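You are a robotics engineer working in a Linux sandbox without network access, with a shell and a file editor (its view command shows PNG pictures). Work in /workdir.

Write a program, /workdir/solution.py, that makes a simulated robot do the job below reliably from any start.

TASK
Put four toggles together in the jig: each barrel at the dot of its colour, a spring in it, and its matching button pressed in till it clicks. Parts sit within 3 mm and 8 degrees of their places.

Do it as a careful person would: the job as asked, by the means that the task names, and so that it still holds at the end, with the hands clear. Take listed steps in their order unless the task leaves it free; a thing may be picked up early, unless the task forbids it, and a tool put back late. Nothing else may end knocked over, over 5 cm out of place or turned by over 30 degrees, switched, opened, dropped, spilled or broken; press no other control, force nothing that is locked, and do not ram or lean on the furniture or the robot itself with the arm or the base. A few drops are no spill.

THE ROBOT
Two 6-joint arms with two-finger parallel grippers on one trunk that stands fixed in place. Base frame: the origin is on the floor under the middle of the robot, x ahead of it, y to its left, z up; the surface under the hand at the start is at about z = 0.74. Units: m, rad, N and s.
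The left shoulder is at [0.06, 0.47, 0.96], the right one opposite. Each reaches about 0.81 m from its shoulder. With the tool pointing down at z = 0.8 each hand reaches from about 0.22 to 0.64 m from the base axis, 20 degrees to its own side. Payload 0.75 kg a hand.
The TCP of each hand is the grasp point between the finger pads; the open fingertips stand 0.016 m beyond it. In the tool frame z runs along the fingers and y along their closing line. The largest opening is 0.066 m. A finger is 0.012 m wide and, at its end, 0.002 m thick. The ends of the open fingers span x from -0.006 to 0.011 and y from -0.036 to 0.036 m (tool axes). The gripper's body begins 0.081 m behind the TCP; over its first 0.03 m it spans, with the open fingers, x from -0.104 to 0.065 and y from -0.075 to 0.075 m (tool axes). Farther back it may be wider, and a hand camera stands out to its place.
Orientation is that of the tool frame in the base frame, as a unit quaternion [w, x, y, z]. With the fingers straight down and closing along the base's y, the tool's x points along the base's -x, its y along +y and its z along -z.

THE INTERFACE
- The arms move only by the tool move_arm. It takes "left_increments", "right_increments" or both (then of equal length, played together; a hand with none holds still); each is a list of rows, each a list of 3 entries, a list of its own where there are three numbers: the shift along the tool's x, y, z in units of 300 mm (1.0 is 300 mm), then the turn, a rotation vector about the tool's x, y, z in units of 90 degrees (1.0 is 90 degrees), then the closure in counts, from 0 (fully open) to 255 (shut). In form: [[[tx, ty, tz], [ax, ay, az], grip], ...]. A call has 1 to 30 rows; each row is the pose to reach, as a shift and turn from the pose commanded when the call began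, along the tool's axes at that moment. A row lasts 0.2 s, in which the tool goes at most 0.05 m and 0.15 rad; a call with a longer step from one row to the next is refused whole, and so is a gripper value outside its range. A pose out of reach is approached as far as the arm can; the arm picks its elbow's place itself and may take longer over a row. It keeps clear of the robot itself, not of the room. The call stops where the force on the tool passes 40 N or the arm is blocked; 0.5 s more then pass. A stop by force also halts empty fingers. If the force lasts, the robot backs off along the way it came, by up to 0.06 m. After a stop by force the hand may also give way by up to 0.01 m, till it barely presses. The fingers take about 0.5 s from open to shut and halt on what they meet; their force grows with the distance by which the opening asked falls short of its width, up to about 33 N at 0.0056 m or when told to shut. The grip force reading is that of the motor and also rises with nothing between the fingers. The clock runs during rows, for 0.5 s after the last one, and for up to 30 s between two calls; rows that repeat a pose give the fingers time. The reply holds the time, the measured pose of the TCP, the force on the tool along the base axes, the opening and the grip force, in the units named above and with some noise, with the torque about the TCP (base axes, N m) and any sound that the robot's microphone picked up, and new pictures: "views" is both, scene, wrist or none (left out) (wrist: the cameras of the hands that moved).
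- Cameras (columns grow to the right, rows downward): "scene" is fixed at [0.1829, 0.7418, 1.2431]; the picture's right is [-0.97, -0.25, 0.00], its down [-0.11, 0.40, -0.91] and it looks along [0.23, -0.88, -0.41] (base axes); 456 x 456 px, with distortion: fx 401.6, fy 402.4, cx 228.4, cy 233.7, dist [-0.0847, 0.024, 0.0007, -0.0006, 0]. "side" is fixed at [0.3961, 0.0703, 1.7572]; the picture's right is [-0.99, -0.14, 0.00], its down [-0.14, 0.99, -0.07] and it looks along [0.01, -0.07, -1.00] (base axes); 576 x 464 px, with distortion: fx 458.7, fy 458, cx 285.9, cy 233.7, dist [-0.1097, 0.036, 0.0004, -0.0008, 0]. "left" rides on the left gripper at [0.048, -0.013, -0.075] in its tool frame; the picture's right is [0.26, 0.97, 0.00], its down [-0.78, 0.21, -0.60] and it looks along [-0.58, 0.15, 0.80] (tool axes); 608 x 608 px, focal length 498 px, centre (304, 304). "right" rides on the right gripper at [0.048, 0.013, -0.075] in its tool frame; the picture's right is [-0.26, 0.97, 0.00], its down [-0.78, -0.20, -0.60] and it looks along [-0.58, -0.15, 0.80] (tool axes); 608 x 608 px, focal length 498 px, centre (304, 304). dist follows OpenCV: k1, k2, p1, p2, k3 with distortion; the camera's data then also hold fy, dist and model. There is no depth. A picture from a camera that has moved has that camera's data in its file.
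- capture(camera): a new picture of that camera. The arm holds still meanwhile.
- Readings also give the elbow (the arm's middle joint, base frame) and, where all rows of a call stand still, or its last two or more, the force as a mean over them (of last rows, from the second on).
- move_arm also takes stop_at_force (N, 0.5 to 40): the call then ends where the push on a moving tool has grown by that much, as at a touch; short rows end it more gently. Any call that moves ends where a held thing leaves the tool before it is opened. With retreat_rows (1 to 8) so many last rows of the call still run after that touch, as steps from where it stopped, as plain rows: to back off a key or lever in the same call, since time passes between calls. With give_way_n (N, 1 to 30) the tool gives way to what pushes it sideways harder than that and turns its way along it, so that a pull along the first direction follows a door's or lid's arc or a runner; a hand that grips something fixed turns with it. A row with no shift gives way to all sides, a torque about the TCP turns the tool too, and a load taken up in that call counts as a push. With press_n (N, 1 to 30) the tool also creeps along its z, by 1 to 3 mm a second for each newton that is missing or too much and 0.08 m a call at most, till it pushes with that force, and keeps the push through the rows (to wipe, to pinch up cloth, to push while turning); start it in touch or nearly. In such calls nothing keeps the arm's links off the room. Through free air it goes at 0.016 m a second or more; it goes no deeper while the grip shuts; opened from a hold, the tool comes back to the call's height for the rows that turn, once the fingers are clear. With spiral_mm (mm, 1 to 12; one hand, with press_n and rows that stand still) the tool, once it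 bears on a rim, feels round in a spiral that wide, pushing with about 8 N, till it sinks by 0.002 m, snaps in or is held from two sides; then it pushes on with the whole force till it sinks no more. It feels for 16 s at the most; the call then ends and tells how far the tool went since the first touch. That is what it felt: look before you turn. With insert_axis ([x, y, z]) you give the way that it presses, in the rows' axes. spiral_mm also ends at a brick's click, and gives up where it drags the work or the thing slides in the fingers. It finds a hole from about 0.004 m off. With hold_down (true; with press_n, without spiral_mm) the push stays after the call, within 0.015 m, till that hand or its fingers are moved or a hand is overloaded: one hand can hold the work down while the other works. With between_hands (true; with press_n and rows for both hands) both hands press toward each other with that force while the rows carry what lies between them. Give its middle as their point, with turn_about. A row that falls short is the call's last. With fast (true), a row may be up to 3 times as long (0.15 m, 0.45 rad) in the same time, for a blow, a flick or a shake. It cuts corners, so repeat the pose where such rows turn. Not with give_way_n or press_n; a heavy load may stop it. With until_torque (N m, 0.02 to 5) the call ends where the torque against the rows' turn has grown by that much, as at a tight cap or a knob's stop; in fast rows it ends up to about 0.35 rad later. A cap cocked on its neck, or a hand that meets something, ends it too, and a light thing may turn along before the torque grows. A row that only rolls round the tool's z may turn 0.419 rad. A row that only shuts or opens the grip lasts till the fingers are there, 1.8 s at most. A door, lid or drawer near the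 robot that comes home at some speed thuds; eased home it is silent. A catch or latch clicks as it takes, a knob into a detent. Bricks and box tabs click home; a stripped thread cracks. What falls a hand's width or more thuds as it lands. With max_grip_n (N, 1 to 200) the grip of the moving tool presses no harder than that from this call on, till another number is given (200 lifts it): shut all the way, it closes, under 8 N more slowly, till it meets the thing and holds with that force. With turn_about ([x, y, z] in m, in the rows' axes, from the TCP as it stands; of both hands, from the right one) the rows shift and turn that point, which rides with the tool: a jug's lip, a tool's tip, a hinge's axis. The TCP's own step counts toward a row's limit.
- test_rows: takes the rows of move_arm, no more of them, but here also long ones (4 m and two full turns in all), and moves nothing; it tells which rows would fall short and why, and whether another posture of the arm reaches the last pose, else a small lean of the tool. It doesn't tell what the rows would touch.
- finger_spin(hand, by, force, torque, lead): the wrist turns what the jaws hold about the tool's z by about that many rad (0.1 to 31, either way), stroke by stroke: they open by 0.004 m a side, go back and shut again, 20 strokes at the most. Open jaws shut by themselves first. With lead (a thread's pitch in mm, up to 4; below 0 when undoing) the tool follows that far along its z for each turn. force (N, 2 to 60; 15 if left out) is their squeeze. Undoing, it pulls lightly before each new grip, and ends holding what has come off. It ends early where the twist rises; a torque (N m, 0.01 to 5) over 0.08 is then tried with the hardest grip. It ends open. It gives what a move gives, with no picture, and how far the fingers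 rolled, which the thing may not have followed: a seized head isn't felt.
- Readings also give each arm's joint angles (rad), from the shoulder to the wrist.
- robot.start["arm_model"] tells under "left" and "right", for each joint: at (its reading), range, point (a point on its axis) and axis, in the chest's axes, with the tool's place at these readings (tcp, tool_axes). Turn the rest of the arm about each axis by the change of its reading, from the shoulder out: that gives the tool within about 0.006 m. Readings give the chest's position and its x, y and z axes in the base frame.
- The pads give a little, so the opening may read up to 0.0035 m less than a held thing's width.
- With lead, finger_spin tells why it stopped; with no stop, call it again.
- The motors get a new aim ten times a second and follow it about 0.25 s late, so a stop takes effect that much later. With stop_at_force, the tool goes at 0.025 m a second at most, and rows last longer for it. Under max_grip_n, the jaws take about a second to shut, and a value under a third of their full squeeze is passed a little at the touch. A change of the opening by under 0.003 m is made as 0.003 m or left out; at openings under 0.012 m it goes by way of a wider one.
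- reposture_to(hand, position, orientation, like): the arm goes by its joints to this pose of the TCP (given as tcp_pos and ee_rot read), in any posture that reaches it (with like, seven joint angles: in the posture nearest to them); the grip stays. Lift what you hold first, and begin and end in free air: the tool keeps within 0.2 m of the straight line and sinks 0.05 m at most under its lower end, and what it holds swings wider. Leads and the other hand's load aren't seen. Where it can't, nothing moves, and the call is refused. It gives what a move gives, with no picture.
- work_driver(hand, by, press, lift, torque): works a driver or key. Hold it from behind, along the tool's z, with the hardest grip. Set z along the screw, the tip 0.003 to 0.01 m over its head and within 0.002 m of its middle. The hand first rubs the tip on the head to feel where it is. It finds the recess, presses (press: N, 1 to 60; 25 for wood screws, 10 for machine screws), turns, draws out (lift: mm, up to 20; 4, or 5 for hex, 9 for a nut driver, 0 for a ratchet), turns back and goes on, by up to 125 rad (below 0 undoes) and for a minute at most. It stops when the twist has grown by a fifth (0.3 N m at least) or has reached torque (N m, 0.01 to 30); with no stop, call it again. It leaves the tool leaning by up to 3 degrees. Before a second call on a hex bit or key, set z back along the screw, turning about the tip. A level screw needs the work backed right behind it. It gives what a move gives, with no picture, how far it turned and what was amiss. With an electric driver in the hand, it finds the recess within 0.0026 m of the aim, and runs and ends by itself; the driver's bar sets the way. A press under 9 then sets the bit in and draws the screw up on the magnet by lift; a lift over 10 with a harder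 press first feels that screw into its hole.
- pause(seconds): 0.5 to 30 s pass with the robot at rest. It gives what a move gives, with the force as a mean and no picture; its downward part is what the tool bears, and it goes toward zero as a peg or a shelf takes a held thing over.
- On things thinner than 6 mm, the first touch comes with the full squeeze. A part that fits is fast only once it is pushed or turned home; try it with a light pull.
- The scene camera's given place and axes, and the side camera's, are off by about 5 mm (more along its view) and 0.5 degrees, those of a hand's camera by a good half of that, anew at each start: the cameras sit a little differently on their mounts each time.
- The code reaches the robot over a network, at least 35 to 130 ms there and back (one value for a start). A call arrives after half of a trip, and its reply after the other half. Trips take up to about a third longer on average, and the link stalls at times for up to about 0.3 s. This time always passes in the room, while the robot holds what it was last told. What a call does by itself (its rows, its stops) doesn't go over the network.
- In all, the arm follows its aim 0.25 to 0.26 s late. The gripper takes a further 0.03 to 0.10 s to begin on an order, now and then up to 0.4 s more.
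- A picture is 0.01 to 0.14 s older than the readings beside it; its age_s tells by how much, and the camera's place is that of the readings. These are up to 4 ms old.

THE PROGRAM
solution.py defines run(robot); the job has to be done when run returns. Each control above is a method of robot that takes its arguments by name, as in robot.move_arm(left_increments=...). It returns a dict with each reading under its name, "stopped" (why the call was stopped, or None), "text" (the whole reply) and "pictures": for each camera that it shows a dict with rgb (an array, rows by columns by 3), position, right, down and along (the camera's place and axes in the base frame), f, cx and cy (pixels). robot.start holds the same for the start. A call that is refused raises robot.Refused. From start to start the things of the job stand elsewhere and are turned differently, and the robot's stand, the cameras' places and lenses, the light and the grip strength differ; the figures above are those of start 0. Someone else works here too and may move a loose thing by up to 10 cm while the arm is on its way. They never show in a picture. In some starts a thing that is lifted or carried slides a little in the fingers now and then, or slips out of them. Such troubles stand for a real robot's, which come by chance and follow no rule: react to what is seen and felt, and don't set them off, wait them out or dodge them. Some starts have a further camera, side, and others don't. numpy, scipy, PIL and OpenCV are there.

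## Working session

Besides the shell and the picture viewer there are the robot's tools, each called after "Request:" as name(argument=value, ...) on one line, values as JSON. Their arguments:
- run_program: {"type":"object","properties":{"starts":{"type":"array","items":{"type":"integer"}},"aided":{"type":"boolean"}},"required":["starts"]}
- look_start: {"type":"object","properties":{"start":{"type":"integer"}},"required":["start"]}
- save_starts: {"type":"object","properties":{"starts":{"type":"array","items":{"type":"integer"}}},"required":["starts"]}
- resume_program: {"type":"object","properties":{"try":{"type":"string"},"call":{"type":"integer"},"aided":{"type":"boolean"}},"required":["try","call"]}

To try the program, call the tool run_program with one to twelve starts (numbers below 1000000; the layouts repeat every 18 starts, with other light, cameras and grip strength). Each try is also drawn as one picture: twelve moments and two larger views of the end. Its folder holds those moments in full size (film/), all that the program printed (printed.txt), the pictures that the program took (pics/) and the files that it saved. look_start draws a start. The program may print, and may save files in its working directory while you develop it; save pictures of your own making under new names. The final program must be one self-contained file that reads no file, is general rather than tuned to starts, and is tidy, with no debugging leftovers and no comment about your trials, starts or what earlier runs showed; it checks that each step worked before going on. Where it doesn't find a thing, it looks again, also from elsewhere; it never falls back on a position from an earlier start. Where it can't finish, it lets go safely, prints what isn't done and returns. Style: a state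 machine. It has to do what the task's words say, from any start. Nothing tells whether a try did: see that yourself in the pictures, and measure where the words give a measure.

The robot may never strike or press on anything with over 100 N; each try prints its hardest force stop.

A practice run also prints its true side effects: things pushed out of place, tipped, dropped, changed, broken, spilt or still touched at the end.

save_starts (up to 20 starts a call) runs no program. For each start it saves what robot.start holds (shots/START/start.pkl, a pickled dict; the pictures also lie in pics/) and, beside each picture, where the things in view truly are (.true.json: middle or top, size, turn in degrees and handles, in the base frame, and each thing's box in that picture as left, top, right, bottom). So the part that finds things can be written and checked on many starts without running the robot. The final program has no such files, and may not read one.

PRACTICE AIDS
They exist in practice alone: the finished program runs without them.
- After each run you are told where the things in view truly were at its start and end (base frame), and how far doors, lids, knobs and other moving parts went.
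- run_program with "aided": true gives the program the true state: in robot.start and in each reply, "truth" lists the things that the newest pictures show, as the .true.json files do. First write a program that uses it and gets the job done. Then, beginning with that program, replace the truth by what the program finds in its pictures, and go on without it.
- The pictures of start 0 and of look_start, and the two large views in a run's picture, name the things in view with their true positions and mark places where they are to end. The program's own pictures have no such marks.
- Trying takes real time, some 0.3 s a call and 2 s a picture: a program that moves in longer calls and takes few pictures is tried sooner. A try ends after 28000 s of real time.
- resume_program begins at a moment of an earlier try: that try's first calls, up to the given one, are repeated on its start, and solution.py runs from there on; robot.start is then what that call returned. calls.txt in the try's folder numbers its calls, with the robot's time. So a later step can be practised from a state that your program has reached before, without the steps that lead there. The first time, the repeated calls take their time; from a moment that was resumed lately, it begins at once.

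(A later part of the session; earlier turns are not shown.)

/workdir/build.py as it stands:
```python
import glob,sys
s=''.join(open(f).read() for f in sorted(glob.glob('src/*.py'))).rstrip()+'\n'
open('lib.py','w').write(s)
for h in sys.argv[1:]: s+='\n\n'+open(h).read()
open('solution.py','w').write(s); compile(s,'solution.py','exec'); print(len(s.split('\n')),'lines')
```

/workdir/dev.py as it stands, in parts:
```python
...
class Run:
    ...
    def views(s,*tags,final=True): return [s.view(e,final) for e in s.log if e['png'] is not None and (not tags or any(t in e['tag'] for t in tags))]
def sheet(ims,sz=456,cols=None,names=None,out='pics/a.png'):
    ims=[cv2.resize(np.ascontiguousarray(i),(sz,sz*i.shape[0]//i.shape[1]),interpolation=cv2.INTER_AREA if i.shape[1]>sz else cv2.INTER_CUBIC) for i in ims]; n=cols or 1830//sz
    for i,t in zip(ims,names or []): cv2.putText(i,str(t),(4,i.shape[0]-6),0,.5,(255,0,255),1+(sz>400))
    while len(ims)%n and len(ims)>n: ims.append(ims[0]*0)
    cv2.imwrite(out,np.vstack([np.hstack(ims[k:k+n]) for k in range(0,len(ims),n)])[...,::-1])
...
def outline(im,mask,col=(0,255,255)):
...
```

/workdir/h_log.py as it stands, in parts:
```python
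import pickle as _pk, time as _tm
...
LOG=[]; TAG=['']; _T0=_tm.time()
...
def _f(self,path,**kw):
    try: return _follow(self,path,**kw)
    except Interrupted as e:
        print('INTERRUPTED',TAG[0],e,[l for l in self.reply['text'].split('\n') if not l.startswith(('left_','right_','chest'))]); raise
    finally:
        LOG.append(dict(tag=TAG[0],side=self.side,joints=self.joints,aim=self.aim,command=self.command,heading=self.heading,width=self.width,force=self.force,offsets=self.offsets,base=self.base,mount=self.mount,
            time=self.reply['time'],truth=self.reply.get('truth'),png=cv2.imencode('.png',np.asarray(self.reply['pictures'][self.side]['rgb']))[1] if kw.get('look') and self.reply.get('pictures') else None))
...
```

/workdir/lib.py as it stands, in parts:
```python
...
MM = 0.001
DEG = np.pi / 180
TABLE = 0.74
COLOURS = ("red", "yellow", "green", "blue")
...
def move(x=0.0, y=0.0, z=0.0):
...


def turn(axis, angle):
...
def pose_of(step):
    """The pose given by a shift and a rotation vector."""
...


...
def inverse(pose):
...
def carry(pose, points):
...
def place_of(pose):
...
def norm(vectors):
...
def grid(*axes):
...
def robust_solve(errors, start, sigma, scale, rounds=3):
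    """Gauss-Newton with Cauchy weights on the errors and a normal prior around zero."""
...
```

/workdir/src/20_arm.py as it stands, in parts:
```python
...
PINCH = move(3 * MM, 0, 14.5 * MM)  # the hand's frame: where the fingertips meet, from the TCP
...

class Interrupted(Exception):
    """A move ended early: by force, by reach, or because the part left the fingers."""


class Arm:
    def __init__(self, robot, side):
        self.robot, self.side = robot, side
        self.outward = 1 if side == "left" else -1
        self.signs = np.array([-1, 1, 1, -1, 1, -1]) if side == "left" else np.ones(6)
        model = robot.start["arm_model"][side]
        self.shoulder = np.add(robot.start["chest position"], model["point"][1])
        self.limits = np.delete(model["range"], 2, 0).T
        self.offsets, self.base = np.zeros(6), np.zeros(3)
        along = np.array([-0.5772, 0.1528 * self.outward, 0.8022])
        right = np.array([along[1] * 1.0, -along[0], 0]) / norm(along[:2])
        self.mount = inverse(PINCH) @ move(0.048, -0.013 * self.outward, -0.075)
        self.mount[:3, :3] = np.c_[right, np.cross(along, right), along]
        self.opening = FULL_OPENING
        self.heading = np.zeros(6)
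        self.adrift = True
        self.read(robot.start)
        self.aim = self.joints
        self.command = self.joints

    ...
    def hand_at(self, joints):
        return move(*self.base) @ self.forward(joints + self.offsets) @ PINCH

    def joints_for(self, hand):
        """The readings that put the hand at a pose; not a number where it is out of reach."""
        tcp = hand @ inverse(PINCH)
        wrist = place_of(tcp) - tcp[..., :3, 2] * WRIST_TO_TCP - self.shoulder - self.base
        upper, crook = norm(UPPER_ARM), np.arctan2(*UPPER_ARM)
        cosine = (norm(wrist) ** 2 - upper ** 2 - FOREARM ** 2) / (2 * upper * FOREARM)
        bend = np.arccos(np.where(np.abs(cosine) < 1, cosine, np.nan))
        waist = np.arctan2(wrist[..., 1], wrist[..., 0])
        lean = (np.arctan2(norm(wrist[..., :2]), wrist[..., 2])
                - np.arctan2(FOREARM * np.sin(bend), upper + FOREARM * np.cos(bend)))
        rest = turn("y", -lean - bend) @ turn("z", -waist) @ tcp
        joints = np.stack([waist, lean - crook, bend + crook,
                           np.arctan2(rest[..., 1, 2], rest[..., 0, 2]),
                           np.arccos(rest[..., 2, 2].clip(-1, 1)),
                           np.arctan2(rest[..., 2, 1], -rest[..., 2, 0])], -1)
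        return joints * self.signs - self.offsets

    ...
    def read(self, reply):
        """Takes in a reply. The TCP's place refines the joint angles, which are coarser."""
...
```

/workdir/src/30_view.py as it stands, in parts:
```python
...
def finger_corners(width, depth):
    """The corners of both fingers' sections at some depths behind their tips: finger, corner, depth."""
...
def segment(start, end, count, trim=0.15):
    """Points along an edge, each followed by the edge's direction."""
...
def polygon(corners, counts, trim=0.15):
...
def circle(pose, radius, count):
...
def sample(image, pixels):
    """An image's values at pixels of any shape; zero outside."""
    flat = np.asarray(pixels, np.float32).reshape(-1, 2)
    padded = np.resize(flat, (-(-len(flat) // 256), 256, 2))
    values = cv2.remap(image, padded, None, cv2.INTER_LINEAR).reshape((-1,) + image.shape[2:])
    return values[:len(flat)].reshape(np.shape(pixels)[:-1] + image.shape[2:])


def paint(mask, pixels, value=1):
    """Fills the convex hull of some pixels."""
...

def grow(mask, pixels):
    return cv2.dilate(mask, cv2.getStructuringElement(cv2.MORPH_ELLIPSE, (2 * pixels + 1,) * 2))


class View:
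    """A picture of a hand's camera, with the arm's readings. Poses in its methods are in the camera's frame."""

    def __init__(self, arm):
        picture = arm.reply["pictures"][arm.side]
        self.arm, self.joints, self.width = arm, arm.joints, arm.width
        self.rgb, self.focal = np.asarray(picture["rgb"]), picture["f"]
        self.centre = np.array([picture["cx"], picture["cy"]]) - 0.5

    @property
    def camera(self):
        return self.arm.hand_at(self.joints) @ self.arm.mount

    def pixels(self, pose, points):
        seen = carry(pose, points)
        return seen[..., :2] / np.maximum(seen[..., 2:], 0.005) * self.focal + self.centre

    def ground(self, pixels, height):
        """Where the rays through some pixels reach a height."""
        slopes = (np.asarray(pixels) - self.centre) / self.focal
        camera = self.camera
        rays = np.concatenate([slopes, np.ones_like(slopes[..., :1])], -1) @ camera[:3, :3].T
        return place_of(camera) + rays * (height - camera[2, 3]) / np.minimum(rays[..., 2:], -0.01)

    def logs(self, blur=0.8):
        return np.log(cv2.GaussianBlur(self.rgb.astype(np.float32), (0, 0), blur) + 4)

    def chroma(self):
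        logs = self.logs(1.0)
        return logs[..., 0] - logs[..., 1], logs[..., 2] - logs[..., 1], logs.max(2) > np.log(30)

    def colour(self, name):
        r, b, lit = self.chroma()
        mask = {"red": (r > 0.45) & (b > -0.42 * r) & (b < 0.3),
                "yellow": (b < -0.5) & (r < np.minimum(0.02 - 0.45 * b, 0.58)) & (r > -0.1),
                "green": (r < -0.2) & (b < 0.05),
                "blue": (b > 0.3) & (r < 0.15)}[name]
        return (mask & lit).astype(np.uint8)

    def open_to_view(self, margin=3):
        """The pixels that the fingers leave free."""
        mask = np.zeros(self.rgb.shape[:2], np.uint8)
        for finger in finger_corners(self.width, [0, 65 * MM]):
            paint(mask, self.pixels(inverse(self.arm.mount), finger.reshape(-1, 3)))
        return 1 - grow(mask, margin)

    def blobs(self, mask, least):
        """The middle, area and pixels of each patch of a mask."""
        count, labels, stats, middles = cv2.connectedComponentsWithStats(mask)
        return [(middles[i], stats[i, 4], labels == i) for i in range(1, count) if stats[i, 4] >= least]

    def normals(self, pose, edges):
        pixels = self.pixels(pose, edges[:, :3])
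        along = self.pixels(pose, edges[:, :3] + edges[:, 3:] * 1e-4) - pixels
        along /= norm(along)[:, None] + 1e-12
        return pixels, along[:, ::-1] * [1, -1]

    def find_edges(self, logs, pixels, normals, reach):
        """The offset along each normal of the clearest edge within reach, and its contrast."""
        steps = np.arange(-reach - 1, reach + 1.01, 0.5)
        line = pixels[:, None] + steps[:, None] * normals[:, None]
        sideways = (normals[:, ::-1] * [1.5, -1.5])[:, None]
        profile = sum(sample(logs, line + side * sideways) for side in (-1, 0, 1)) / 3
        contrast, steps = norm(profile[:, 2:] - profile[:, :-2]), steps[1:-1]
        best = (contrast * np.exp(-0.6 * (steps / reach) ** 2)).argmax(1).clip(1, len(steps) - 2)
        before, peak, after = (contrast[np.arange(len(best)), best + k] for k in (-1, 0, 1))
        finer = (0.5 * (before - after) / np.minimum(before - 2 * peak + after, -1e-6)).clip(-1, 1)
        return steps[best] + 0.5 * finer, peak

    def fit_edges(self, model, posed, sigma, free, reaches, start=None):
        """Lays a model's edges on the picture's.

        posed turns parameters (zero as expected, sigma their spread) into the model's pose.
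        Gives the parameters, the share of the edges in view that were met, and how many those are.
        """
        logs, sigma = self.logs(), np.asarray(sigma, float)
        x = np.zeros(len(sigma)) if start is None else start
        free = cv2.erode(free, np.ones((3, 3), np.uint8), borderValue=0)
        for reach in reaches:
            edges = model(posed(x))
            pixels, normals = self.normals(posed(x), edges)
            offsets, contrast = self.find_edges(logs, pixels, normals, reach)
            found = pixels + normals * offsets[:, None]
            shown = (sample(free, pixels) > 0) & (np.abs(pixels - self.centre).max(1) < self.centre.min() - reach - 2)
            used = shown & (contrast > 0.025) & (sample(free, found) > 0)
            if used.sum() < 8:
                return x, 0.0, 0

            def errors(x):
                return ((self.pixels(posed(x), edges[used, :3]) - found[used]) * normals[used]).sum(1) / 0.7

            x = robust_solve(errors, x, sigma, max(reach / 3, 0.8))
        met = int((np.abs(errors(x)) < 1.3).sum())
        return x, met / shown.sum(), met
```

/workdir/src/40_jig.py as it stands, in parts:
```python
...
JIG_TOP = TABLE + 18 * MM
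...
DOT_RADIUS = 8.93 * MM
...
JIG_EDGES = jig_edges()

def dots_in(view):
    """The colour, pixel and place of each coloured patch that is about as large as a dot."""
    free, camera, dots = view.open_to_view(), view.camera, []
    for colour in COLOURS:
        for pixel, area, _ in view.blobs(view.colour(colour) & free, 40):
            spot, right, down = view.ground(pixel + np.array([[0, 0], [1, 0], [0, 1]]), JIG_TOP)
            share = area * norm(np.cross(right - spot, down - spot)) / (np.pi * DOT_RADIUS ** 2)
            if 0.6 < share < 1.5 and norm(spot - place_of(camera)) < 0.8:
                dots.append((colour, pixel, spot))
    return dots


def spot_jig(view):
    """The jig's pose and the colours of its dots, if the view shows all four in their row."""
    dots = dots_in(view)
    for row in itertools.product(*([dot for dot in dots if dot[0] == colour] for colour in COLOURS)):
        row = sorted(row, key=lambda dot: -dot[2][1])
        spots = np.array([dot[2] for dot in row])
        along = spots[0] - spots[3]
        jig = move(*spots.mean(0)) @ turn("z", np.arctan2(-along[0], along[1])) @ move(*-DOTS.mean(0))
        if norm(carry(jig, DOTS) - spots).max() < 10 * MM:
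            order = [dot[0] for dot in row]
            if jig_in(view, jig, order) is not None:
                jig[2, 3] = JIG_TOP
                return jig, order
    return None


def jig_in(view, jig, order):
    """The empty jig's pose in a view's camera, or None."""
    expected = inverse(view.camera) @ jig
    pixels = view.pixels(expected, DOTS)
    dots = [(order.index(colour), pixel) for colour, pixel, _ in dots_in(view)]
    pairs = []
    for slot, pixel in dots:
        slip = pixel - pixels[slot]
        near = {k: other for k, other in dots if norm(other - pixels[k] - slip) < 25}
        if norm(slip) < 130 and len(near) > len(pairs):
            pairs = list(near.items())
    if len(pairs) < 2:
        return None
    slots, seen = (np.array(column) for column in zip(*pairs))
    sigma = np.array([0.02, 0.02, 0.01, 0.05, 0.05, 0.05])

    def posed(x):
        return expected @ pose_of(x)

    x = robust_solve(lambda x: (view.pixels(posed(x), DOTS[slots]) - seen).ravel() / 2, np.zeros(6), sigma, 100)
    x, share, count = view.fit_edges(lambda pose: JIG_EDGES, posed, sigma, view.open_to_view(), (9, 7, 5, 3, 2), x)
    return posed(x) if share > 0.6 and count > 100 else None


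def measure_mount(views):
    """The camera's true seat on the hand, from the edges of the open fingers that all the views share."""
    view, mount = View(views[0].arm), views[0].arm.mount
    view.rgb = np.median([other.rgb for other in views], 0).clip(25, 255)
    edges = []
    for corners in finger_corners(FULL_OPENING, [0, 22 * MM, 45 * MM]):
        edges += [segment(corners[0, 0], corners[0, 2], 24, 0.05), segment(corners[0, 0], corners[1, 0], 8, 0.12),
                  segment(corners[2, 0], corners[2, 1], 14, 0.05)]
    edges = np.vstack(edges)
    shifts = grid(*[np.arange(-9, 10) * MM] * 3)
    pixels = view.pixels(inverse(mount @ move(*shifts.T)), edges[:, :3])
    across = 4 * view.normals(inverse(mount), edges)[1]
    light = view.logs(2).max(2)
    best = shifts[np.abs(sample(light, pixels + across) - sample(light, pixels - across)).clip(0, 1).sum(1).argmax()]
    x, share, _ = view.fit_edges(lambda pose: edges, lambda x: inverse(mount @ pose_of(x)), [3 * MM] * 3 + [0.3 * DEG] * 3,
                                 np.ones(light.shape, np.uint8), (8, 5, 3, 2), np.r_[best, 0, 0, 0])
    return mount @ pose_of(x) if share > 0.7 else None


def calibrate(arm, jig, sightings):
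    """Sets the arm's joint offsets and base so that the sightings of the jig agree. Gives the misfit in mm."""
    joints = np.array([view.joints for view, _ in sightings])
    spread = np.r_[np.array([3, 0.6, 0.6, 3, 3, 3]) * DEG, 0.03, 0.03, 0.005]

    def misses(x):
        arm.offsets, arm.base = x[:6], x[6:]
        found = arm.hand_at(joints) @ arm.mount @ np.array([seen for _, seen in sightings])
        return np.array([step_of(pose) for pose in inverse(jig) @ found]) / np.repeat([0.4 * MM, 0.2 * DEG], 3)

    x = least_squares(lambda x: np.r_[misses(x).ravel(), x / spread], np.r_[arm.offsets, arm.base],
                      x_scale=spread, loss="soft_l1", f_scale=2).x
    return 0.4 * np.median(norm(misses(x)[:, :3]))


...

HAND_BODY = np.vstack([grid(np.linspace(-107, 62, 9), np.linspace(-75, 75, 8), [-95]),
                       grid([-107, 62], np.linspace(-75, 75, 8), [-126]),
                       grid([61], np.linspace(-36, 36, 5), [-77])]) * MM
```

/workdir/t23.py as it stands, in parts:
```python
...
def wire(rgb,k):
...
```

View /workdir/pics/a.png

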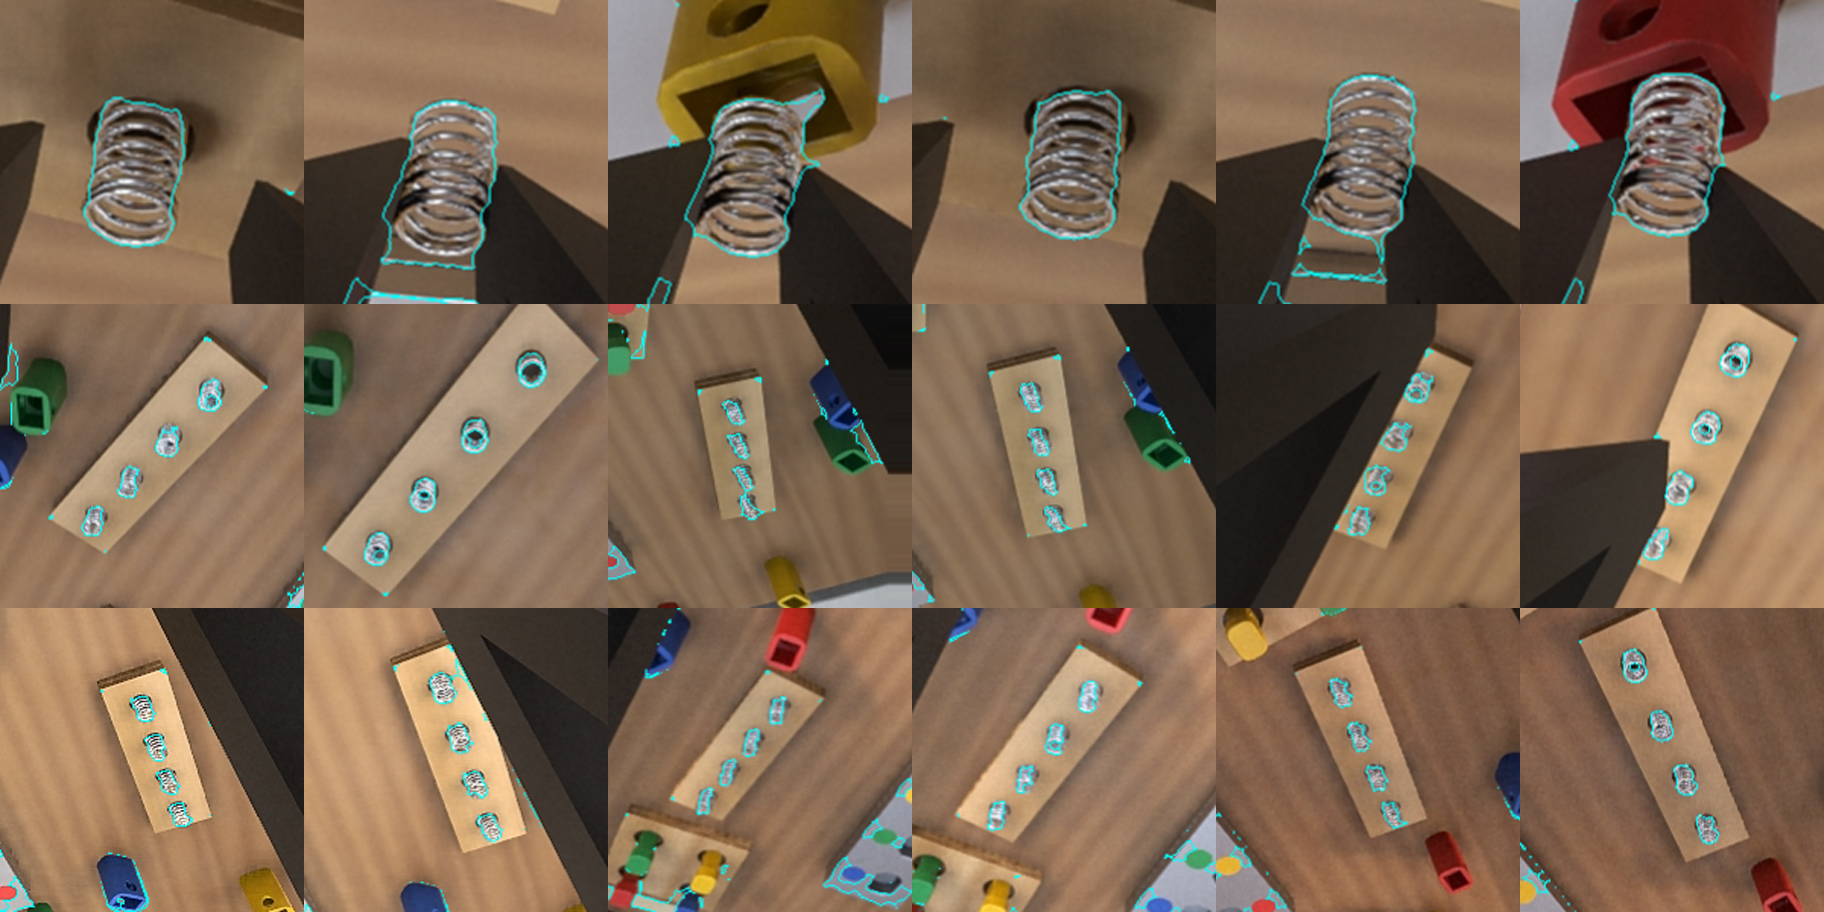

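```bash
cd /workdir
python3 - <<'E'
s=open('src/30_view.py').read()
i=s.index('class View:')
s=s[:i]+'''class View:
    """A picture of a hand's camera, with the arm's readings at that moment."""

    def __init__(self, arm):
        picture = arm.reply["pictures"][arm.side]
        self.arm, self.joints, self.width = arm, arm.joints, arm.width
        self.rgb, self.focal = np.asarray(picture["rgb"]), picture["f"]
        self.centre = np.array([picture["cx"], picture["cy"]]) - 0.5

    @property
    def hand(self):
        return self.arm.hand_at(self.joints)

    @property
    def camera(self):
        return self.hand @ self.arm.mount

    def pixels(self, seen, points):
        """Where the points of a thing show, given its pose as seen from the camera."""
        points = carry(seen, points)
        return points[..., :2] / np.maximum(points[..., 2:], 0.005) * self.focal + self.centre

    def rays(self, pixels):
        slopes = (np.asarray(pixels) - self.centre) / self.focal
        return np.concatenate([slopes, np.ones_like(slopes[..., :1])], -1)

    def ground(self, pixels, height):
        """Where the rays through some pixels come down to a height."""
        camera = self.camera
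        rays = self.rays(pixels) @ camera[:3, :3].T
        return place_of(camera) + rays * (height - camera[2, 3]) / np.minimum(rays[..., 2:], -0.01)

    def blank(self):
        return np.zeros(self.rgb.shape[:2], np.uint8)

    def logs(self, blur=0.8):
        return np.log(cv2.GaussianBlur(self.rgb.astype(np.float32), (0, 0), blur) + 4)

    def mask(self, material):
        """The pixels that look like a colour of plastic, like wood, or like steel wire."""
        logs = self.logs()
        red, blue, lit = logs[..., 0] - logs[..., 1], logs[..., 2] - logs[..., 1], logs.max(2) > np.log(24)
        if material == "steel":
            shine = np.log(np.exp(logs.min(2)) + 16)
            ridges = cv2.morphologyEx(shine, cv2.MORPH_TOPHAT, disc(5))
            return ((ridges > 0.15) & (np.ptp(logs, axis=2) < 0.46)).astype(np.uint8)
        mask = {"red": (red > 0.45) & (blue > -0.42 * red) & (blue < 0.3),
                "yellow": (blue < -0.5) & (red < np.minimum(0.02 - 0.45 * blue, 0.58)) & (red > -0.1),
                "green": (red < -0.2) & (blue < 0.05),
                "blue": (blue > 0.3) & (red < 0.15),
                "wood": (red > 0.1) & (red < 0.6) & (red - blue > 0.3) & (np.abs(red + blue) < 0.3)}[material]
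        return (mask & lit).astype(np.uint8)

    def past_fingers(self, margin=2):
        """The pixels that the fingers leave free."""
        mask = self.blank()
        for finger in finger_corners(self.width, [0, 65 * MM]):
            paint(mask, self.pixels(inverse(self.arm.mount), finger.reshape(-1, 3)))
        return 1 - grow(mask, margin)

    def normals(self, seen, edges):
        pixels = self.pixels(seen, edges[:, :3])
        along = self.pixels(seen, edges[:, :3] + edges[:, 3:] * 1e-4) - pixels
        along /= norm(along)[:, None] + 1e-12
        return pixels, along[:, ::-1] * [1, -1]


@dataclass
class Sight:
    """A view prepared for fitting: poses go through frame into the camera's, free marks the usable pixels."""
    view: View
    frame: np.ndarray
    free: np.ndarray
    image: np.ndarray

    def find_edges(self, pose, edges, reach):
        """Searches across each of a model's edges for the clearest edge in the picture.

        Gives the model's points, the pixels found, the normals, and how many points were in view.
        """
        pixels, normals = self.view.normals(self.frame @ pose, edges)
        steps = np.arange(-reach - 1, reach + 1.01, 0.5)
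        line = pixels[:, None] + steps[:, None] * normals[:, None]
        sideways = (normals[:, ::-1] * [1.5, -1.5])[:, None]
        profile = sum(sample(self.image, line + side * sideways) for side in (-1, 0, 1)) / 3
        contrast = norm((profile[:, 2:] - profile[:, :-2]).reshape(len(edges), len(steps) - 2, -1))
        best = (contrast * np.exp(-0.6 * (steps[1:-1] / reach) ** 2)).argmax(1).clip(1, len(steps) - 4)
        before, peak, after = (contrast[np.arange(len(best)), best + k] for k in (-1, 0, 1))
        finer = (0.5 * (before - after) / np.minimum(before - 2 * peak + after, -1e-6)).clip(-1, 1)
        found = pixels + normals * (steps[best + 1] + 0.5 * finer)[:, None]
        inside = (np.abs(pixels - self.view.centre) < self.view.centre - reach - 2).all(1)
        shown = inside & (sample(self.free, pixels) > 0)
        used = shown & (peak > 0.02) & (sample(self.free, found) > 0)
        return edges[used, :3], found[used], normals[used], shown.sum()


def fit_edges(sights, model, posed, sigma, reaches, start=None):
    """Lays a model's edges on those of the pictures.

    model gives the edges that show from a pose; posed turns parameters (zero as expected, sigma their
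    spread) into the pose. Gives the pose, the share of the edges in view that were met, and their number.
    """
    x = np.zeros(len(sigma)) if start is None else start
    for reach in reaches:
        matches = [sight.find_edges(posed(x), model(sight.frame @ posed(x)), reach) for sight in sights]
        if sum(len(match[0]) for match in matches) < 8:
            return posed(x), 0.0, 0

        def errors(x):
            pose = posed(x)
            return np.concatenate([((sight.view.pixels(sight.frame @ pose, points) - found) * normals).sum(1) / 0.7
                                   for sight, (points, found, normals, _) in zip(sights, matches)])

        x = robust_solve(errors, x, np.asarray(sigma, float), max(reach / 3, 0.8))
    met = int((np.abs(errors(x)) < 1.3).sum())
    return posed(x), met / sum(match[3] for match in matches), met


'''
s=s.replace('''def grow(mask, pixels):
    return cv2.dilate(mask, cv2.getStructuringElement(cv2.MORPH_ELLIPSE, (2 * pixels + 1,) * 2))
''','''def disc(radius):
    return cv2.getStructuringElement(cv2.MORPH_ELLIPSE, (2 * int(radius) + 1,) * 2)


def grow(mask, pixels):
    return cv2.dilate(mask, disc(pixels))


def filled(mask, gap):
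    """A mask with its narrow gaps closed and its holes filled."""
    closed = cv2.morphologyEx(mask, cv2.MORPH_CLOSE, disc(gap))
    return cv2.drawContours(closed, cv2.findContours(closed, cv2.RETR_EXTERNAL, cv2.CHAIN_APPROX_SIMPLE)[0], -1, 1, -1)


def patches(view, mask, height):
    """The middle pixel of each patch of a mask, its place at a height, and its size (square metres, face on)."""
    count, _, stats, middles = cv2.connectedComponentsWithStats(mask)
    camera = view.camera
    for middle, area in zip(middles[1:], stats[1:, 4]):
        if area >= 30:
            spot = view.ground(middle, height)
            depth = (spot - place_of(camera)) @ camera[:3, 2]
            if norm(spot - place_of(camera)) < 0.6:
                yield middle, spot, area * (depth / view.focal) ** 2 / norm(view.rays(middle))
''')
s=s.replace('''    padded = np.resize(flat, (-(-len(flat) // 256), 256, 2))''','''    padded = np.resize(flat, (len(flat) // 256 + 1, 256, 2))''')
open('src/30_view.py','w').write(s)

s=open('src/40_jig.py').read()
i=s.index('def dots_in'); j=s.index('def spot_jig')
s=s[:i]+'''def dots_in(view):
    """The colour, pixel and place of each coloured patch that is about as large as a dot."""
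    free, lens, dots = view.past_fingers(), place_of(view.camera), []
    for colour in COLOURS:
        for pixel, spot, size in patches(view, view.mask(colour) & free, JIG_TOP):
            if 0.6 < size * norm(lens - spot) / (lens - spot)[2] / (np.pi * DOT_RADIUS ** 2) < 1.5:
                dots.append((colour, pixel, spot))
    return dots


'''+s[j:]
s=s.replace('''    x, share, count = view.fit_edges(lambda pose: JIG_EDGES, posed, sigma, view.open_to_view(), (9, 7, 5, 3, 2), x)
    return posed(x) if share > 0.6 and count > 100 else None''','''    sight = Sight(view, np.eye(4), view.past_fingers(4), view.logs())
    seen, share, count = fit_edges([sight], lambda _: JIG_EDGES, posed, sigma, (9, 7, 5, 3, 2), x)
    return seen if share > 0.6 and count > 100 else None''')
s=s.replace('''    x, share, _ = view.fit_edges(lambda pose: edges, lambda x: inverse(mount @ pose_of(x)), [3 * MM] * 3 + [0.3 * DEG] * 3,
                                 np.ones(light.shape, np.uint8), (8, 5, 3, 2), np.r_[best, 0, 0, 0])
    return mount @ pose_of(x) if share > 0.7 else None''','''    seen, share, _ = fit_edges([Sight(view, np.eye(4), view.blank() + 1, view.logs())], lambda _: edges,
                               lambda x: inverse(mount @ pose_of(x)), [3 * MM] * 3 + [0.3 * DEG] * 3,
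                               (8, 5, 3, 2), np.r_[best, 0, 0, 0])
    return inverse(seen) if share > 0.7 else None''')
s=s.replace('''"""Sets the arm's joint offsets and base so that the sightings of the jig agree. Gives the misfit in mm."""''','''"""Sets the arm's joint offsets, base and hand so that the sightings of the jig agree. Gives the misfit."""''')
s=s.replace('''0.03, 0.03, 0.005]

    def misses(x):
        arm.offsets, arm.base = x[:6], x[6:]''','''0.03, 0.03, 0.005, [1.5 * MM] * 3, [0.4 * DEG] * 3]

    def misses(x):
        arm.offsets, arm.base, arm.pinch = x[:6], x[6:9], PINCH @ pose_of(x[9:])''')
s=s.replace('''np.r_[arm.offsets, arm.base],
                      x_scale''','''np.zeros(15),
                      x_scale''').replace("return 0.4 * np.median","return 0.4 * MM * np.median")
s=s[:s.index('HAND_BODY = ')]
open('src/40_jig.py','w').write(s)
s=open('src/20_arm.py').read()
s=s.replace("self.offsets, self.base = np.zeros(6), np.zeros(3)","self.offsets, self.base, self.pinch = np.zeros(6), np.zeros(3), PINCH")
s=s.replace("self.offsets) @ PINCH","self.offsets) @ self.pinch").replace("tcp = hand @ inverse(PINCH)","tcp = hand @ inverse(self.pinch)").replace("along[1] * 1.0","along[1]")
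s=s.replace('''

class Interrupted''','''HAND_BODY = np.vstack([grid(np.linspace(-107, 62, 9), np.linspace(-75, 75, 8), [-95]),
                       grid([-107, 62], np.linspace(-75, 75, 8), [-126]),
                       grid([61], np.linspace(-36, 36, 5), [-77])]) * MM


class Interrupted''')
open('src/20_arm.py','w').write(s)
E
cat > src/50_parts.py <<'E'
# ---------------------------------------------------------------- the parts, and finding them

class Shape:
    """Prisms with rounded corners around a part's middle: x is its long way, z its axis. Given in mm."""

    def __init__(self, name, prisms, marks=()):
        self.name = name
        self.prisms = np.array(prisms, float) * [MM, MM, 1, MM, MM]  # half x, half y, squareness, foot, top
        self.marks = list(marks)
        self.half = np.r_[self.prisms[:, :2].max(0), self.prisms[:, 4].max()]
        angle = np.arange(48) * np.pi / 24
        way = np.c_[np.cos(angle), np.sin(angle)]
        self.rims = []
        for half_x, half_y, power, foot, top in self.prisms:
            flat = way * [half_x, half_y] / (np.abs(way) ** power).sum(1, keepdims=True) ** (1 / power)
            self.rims.append(np.array([np.c_[flat, np.full(48, z)] for z in (foot, top)]))

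    def silhouette(self, view, seen, mask=None, corner=0):
        mask = view.blank() if mask is None else mask
        for rims in self.rims:
            paint(mask, view.pixels(seen, rims.reshape(-1, 3)) - corner)
        return mask

    def edges(self, seen):
        """The edges that a camera sees of the part; of a spring, only the outline."""
        eye, edges = place_of(inverse(seen)), []
        for foot, top in self.rims:
            along = np.roll(foot, -1, 0) - foot
            facing = np.cross(eye - foot, along)[:, 2] > 0
            for rim, end_shows in ((foot, eye[2] < foot[0, 2]), (top, eye[2] > top[0, 2])):
                shown = facing | end_shows if self.marks else facing ^ end_shows
                edges.append(np.c_[rim + along / 2, along / norm(along)[:, None]][shown])
            edges += [segment(foot[i], top[i], int(norm(top[i] - foot[i]) / 0.002), 0.1)
                      for i in np.flatnonzero(facing != np.roll(facing, 1))]
        edges = np.vstack(edges + [mark for mark, face in self.marks if (eye - mark[0, :3]) @ face > 0.02])
        sight = eye - edges[:, :3]
        probes = edges[:, :3] + np.arange(1, 30, 2)[:, None, None] * MM * sight / norm(sight)[:, None]
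        return edges[~self.holds(probes, 0.3 * MM).any(0)]

    def holds(self, points, inset=0.0):
        inside = False
        for half_x, half_y, power, foot, top in self.prisms:
            inside = inside | (((np.abs(points[..., :2] / [half_x - inset, half_y - inset]) ** power).sum(-1) < 1)
                               & (points[..., 2] > foot + inset) & (points[..., 2] < top - inset))
        return inside

    def resting(self, orientation):
        """How high the middle lies over a flat support."""
        return -min(carry(orientation, rims.reshape(-1, 3))[:, 2].min() for rims in self.rims)


def cord_holes(half_y, z, radius):
    return [(circle(move(0, side * half_y, z) @ turn("x", np.pi / 2), radius, 16), np.array([0, side, 0]))
            for side in (-1, 1)]


MOUTH = np.array([[9.08, 6.37, 17], [-9.08, 6.37, 17], [-9.08, -6.37, 17], [9.08, -6.37, 17]]) * MM
CORD_HOLE_HEIGHT, CORD_HOLE_RADIUS = 9.25 * MM, 4.4 * MM
BARREL = Shape("barrel", [(13, 9.54, 3.66, -17, 17)], [(polygon(MOUTH, (8, 6)), np.array([0, 0, 1]))]
               + cord_holes(9.54 * MM, CORD_HOLE_HEIGHT, CORD_HOLE_RADIUS))
BUTTON = Shape("button", [(11.5, 8, 3.76, 5.9, 14), (8.2, 5.25, 30, -14, 5.9)], cord_holes(5.25 * MM, -4.5 * MM, 4.5 * MM))
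SPRING = Shape("spring", [(5.35, 5.35, 2, -8.5, 8.5)])
HOLDER_FLOOR, HOLDER_TOP = TABLE + 5 * MM, TABLE + 9.5 * MM


@dataclass(eq=False)
class Part:
    shape: Shape
    material: str
    pose: np.ndarray
    score: float = 0.0

    def __str__(self):
        return self.shape.name if self.shape is SPRING else f"{self.material} {self.shape.name}"

    @property
    def place(self):
        return place_of(self.pose)

    @property
    def upright(self):
        return self.pose[2, 2] > 0.95


def rest_poses(shape, spot, fallen):
    """The ways in which a part can stand, or if fallen lie, at a spot of the table."""
    lean = 8.5 * DEG if shape is BUTTON else 0
    lying = [turn("x", np.pi / 2 - lean), turn("y", np.pi / 2 - lean), turn("x", np.pi)]
    ways = (lying[:1] if shape is SPRING else lying) if fallen else [np.eye(4)]
    floor = TABLE if fallen or shape is BARREL else HOLDER_FLOOR
    poses = []
    for way in ways:
        round_the_axis = shape is SPRING and not fallen
        half_turn_alike = shape is SPRING or abs(way[2, 2]) > 0.9
        for yaw in np.arange(0, 1 if round_the_axis else 180 if half_turn_alike else 360, 15):
            poses.append(move(spot[0], spot[1], floor + shape.resting(way)) @ turn("z", yaw * DEG) @ way)
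    return poses


def overlap(view, shape, seen, mask, free, reach):
    """Slides a part's silhouette over a mask. Gives the best shift in pixels, and how well the two then agree."""
    pixels = view.pixels(seen, np.vstack(shape.rims).reshape(-1, 3))
    band = max(3, int(np.ptp(pixels, axis=0).min() / 6))
    corner = np.floor(pixels.min(0)).astype(int) - band
    size = np.ceil(pixels.max(0)).astype(int) + band - corner
    if size.max() > 500 or (corner > mask.shape[::-1]).any() or (corner + size < 0).any():
        return np.zeros(2), 0.0
    inner = shape.silhouette(view, seen, np.zeros(size[::-1], np.uint8), corner)
    outer = grow(inner, band)
    crop = np.float32([[1, 0, reach - corner[0]], [0, 1, reach - corner[1]]])
    mask, free = (cv2.warpAffine(image, crop, (size + 2 * reach).tolist(), flags=cv2.INTER_NEAREST).astype(np.float32)
                  for image in (mask, free))
    both, hidden_or_not, around = (cv2.matchTemplate(image, kernel.astype(np.float32), cv2.TM_CCORR) for image, kernel
                                   in ((mask * free, inner), (free, inner), (mask * free, outer - inner)))
    agreement = both / (0.8 * hidden_or_not + 0.2 * inner.sum() + around + 1)
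    _, best, _, where = cv2.minMaxLoc(agreement)
    return np.array(where, float) - reach, best


def spring_image(view, seen, free):
    """The hull of the wire near where a spring is thought to be."""
    rows, columns = np.nonzero(view.mask("steel") & free & grow(SPRING.silhouette(view, seen), 3))
    hull = paint(view.blank(), np.c_[columns, rows]) if len(rows) > 10 else view.blank()
    return cv2.GaussianBlur(hull.astype(np.float32), (0, 0), 1)


def part_mask(view, part, distance):
    gap = round(1.3 * MM * view.focal / distance) + 1 if part.shape is SPRING else 1
    return filled(view.mask(part.material), gap)


def below(view, pose, height):
    """The pixels of a part's silhouette that lie under a height, where a holder would hide them."""
    shape = Shape("foot", [(6.5, 6.5, 2, -9.5, (height - pose[2, 3]) / MM)])
    above = Shape("rest", [(6.5, 6.5, 2, (height - pose[2, 3]) / MM + 1.5, 11)])
    seen = inverse(view.camera) @ pose
    return shape.silhouette(view, seen) & (1 - above.silhouette(view, seen))


def locate(view, part, guesses, reach, free, keep=1):
    """The best-fitting resting pose of a part near some guesses, and its score. reach is in metres."""
    camera = view.camera
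    frame, distance = inverse(camera), norm(place_of(guesses[0]) - place_of(camera))
    mask, found = part_mask(view, part, distance), []
    for pose in guesses:
        for pixels in (int(reach * view.focal / distance), 6):
            shift, agreement = overlap(view, part.shape, frame @ pose, mask, free, pixels)
            pose = pose.copy()
            pose[:3, 3] = view.ground(view.pixels(frame, place_of(pose)) + shift, pose[2, 3])
            if norm(shift) < 6:
                break
        found.append((agreement, pose))
    found.sort(key=lambda entry: -entry[0])
    fits = [refine([(view, free)], part, pose, mask) for agreement, pose in found[:keep] if agreement > 0.4]
    return max(fits, key=lambda fit: fit[1], default=(None, 0.0))


def refine(views, part, pose, mask=None, rise=1 * MM, lean=0.3 * DEG):
    """Fits a resting part's edges in some views, each with its free pixels. Gives the pose and a score."""
    sights = []
    for view, free in views:
        frame = inverse(view.camera)
        if part.shape is SPRING:
            if pose[2, 2] > 0.95 and pose[2, 3] - SPRING.half[2] < HOLDER_TOP:
                free = free & (1 - grow(below(view, pose, HOLDER_TOP), 3))
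            sights.append(Sight(view, frame, free, spring_image(view, frame @ pose, free)))
        else:
            sights.append(Sight(view, frame, free, view.logs()))
    spot, way = move(*place_of(pose)), move(*-place_of(pose)) @ pose
    yaw = 1e-4 if part.shape is SPRING and pose[2, 2] > 0.95 else 10 * DEG
    pose, share, _ = fit_edges(sights, part.shape.edges, lambda x: spot @ pose_of(x) @ way,
                               [5 * MM, 5 * MM, rise, lean, lean, yaw], (5, 4, 3, 2))
    last = sights[-1]
    mask = part_mask(last.view, part, norm(place_of(last.frame @ pose))) if mask is None else mask
    agreement = overlap(last.view, part.shape, last.frame @ pose, mask, last.free, 1)[1]
    return pose, agreement * (0.6 + 0.4 * share)


def sightings(view, wanted, fallen, free, accept):
    """What looks like one of the wanted (shape, material) parts in a view, at places that accept allows."""
    wood, found = view.mask("wood"), []
    for material in {material for _, material in wanted}:
        shapes = [shape for shape, other in wanted if other == material]
        mask = part_mask(view, Part(shapes[0], material, None), view.camera[2, 3] - TABLE + 0.05) & free
        for pixel, spot, size in patches(view, mask, TABLE + 15 * MM):
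            span = np.sqrt(size) * view.focal / norm(spot - place_of(view.camera))
            around = circle(move(*pixel), 1.1 * span + 3, 24)[:, :2]
            on_wood = sample(wood & free, around).sum() > 0.3 * sample(free, around).sum()
            least, most = (50, 280) if material == "steel" else (150, 1800)
            if least < size / MM ** 2 < most and (on_wood or fallen) and accept(spot):
                fits = []
                for shape in set(shapes):
                    guesses = rest_poses(shape, spot, False) + (rest_poses(shape, spot, True) if fallen else [])
                    for guess in guesses:
                        guess[:3, 3] = view.ground(pixel, guess[2, 3])
                    part = Part(shape, material, None)
                    part.pose, part.score = locate(view, part, guesses, 4 * MM, free, 2)
                    fits.append(part)
                found += [part for part in fits if part.score > 0.5]
    return found


def agree(found):
    """Merges the sightings of the same thing; those seen well and often come first."""
    merged = []
    for part in sorted(found, key=lambda part: -part.score):
        same = [entry for entry in merged if (entry[0].shape, entry[0].material) == (part.shape, part.material)
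                and norm(entry[0].place - part.place) < 14 * MM]
        if same:
            same[0].append(part)
        else:
            merged.append([part])
    return [Part(group[0].shape, group[0].material, group[0].pose,
                 group[0].score + 0.1 * sum(other.score - 0.5 for other in group[1:4]))
            for group in sorted(merged, key=lambda group: -group[0].score - 0.1 * sum(p.score - 0.5 for p in group[1:4]))]


E
python3 build.py h_log.py h_survey.py; sed -i 's/a.offsets,a.base,a.mount=c\[.offsets.\],c\[.base.\],c\[.mount.\];/a.offsets,a.base,a.mount,a.pinch=c["offsets"],c["base"],c["mount"],c.get("pinch",PINCH);/' dev.py; sed -i 's/mount=self.mount,/mount=self.mount,pinch=self.pinch,/' h_log.py
cat > t24.py <<'E'
from dev import *
import time
for s in sys.argv[1]:
    r=Run(s); jig,order=r.d['found']; T={}
    for e in r.log:
        for t in e['truth'] or []:
            if 'toggle' in t['name']: T[t['name'],tuple(t['centre'])]=t
    wanted=[(sh,c) for sh in(BARREL,BUTTON) for c in COLOURS]+[(SPRING,'steel')]; F=[]; t0=time.time()
    for v in r.views('survey'):
        def ok(p): l=carry(inverse(jig),p); return not(-.045<l[0]<.03 and abs(l[1])<.135)
        F+=sightings(v,wanted,len(sys.argv)>2,v.past_fingers(),ok)
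    print(s,'time %.1f'%(time.time()-t0)); M=agree(F); D=[]
    for p in M:
        c=[t for t in T.values() if t['name'].replace('toggle ','')==str(p)]; t=min(c,key=lambda t:norm(t['centre']-p.place)); D.append((p,t,p.place-t['centre']))
    off=np.median([d for p,t,d in D[:8]],0)
    for p,t,d in D:
        dy=(np.degrees(np.arctan2(p.pose[1,0],p.pose[0,0]))-t['yaw']+90)%180-90
        print('  %-14s %.2f'%(p,p.score),((d-off)/MM).round(1),'%.0f'%dy,'' if p.upright else 'lying')
E
python3 t24.py 067
```

```text
804 lines
0 time 19.8
  red barrel     0.95 [ 2.3 -0.4 -1.9] -1 
  green barrel   0.95 [ 0.   0.4 -1.2] -3 
  yellow barrel  0.94 [ 1.1  0.9 -1.1] 2 
  yellow button  0.92 [ 1.   1.3 -0.5] 2 
  spring         0.92 [ -8.3 -34.8   0.6] -78 
  spring         0.92 [ -9.7 -34.7   0.5] -78 
  spring         0.91 [ -9.5 -34.9   0.6] -78 
  spring         0.90 [-0.   0.5  0.6] -78 
  blue barrel    0.89 [-1.6  0.6 -2.2] 1 
  green button   0.88 [ 0.6  0.9 -0.8] -1 
  red button     0.88 [ 0.   1.  -0.7] -3 
  blue button    0.84 [ 0.1  0.5 -0.8] 1 
  red button     0.74 [ 97.3 -96.8   0.3] -48 
  blue button    0.73 [-120.7  179.9   -0.3] 26 
  green button   0.71 [-95.  161.1   0.1] 61 
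  yellow button  0.71 [-58.3 335.6  -0.8] 47 
  spring         0.68 [ -93.7 -116.9    0.5] -78 
  spring         0.67 [-93.8 -54.8   0.6] -78 
  red button     0.67 [113.  383.6   0.2] -36 
  green button   0.57 [ 203.1 -148.    -0. ] 46 
  spring         0.57 [-87.3  -1.9   0.4] -78 
  spring         0.56 [ -96.  -192.7    0.5] -78 
  red barrel     0.52 [ -12.  -480.6   -1.5] -56 
  yellow barrel  0.52 [  56.7 -337.9   -0.1] 6 
  red barrel     0.50 [-111.7 -384.8   -0.5] -43 
6 time 16.1
  yellow button  0.98 [-0.1  0.7  0.3] -0 
  blue barrel    0.96 [-2.   0.5 -1.6] -1 
  spring         0.95 [-1.  -0.5  1. ] -89 
  green barrel   0.93 [-2.3  1.  -0.8] -3 
  red barrel     0.90 [ 0.1 -1.8 -0.5] 0 
  green button   0.90 [ 1.3  0.8 -0.3] -1 
  spring         0.89 [ 0.7 -1.2  0.9] -89 
  spring         0.89 [ 0.5 -1.6  0.9] -89 
  red button     0.89 [ 1.5 -0.4  0. ] -1 
  spring         0.88 [-1.7 -0.7  0.9] -89 
  yellow barrel  0.86 [-1.4 -3.5 -1.8] 1 
  blue button    0.81 [ 2.5  2.1 -0.4] -2 
  red button     0.75 [ 54.9 -91.5   0.5] -44 
  green button   0.71 [ 37.2 284.2   0.5] 55 
  blue button    0.69 [-55.9 307.2   0.5] 53 
  red button     0.67 [ 60.2 374.2  -0.1] 54 
  yellow button  0.66 [-165.   329.     0.2] 22 
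  spring         0.60 [   6.  -208.7    0.9] -89 
  green button   0.60 [ 162.3 -134.    -0.2] 48 
  red barrel     0.58 [  -5.  -471.5   -0.9] 70 
  yellow barrel  0.56 [ 170.3 -329.5    0.4] -88 
7 time 13.6
  red barrel     0.98 [ 2.5  0.5 -1.4] 2 
  yellow barrel  0.98 [4.4 2.  0.2] -2 
  green barrel   0.94 [ 4.9 -0.5 -2.4] -1 
  spring         0.93 [ -4.  -31.2   0.3] -84 
  blue barrel    0.93 [ 2.7  6.8 -2.1] 3 
  spring         0.92 [ -4.  -31.5   0.3] -84 
  red button     0.92 [-3.1  4.  -0.2] 4 
  spring         0.88 [ -2.5 -31.9   0.3] -84 
  yellow button  0.88 [-0.4  4.3 -1.1] 0 
  spring         0.88 [1.7 3.7 0.2] -84 
  green button   0.84 [-2.6  2.6  0.5] -3 
  blue button    0.77 [-3.5  3.1 -0.7] 1 
  green button   0.74 [ 97.1 297.9  -0.4] 5 
  red button     0.70 [118.9 -95.4   0.1] -73 
  red button     0.68 [ 19.4 292.3  -1. ] 24 
  blue button    0.68 [-91.5 254.9  -0.5] -3 
  yellow button  0.67 [  0.3 322.5  -0.6] -18 
  red barrel     0.66 [ -19.1 -285.8   -0.5] -17 
  blue button    0.60 [-94.1 241.1   0.2] -38 
  spring         0.60 [-117.9  150.     0.2] -84 
  red barrel     0.59 [ 108.3 -382.3   -1.2] -79 
  spring         0.58 [-117.1   -8.5    0.1] -84 
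  red button     0.54 [214.7 553.2  -0.3] -23 
  spring         0.53 [-114.   -93.     0.1] -84 
  spring         0.53 [-120.    -3.     0.3] -84 
  yellow barrel  0.52 [  -1.6 -313.8   -0.6] -61 
  red barrel     0.51 [209.2 265.6  -0.4] -32 
```

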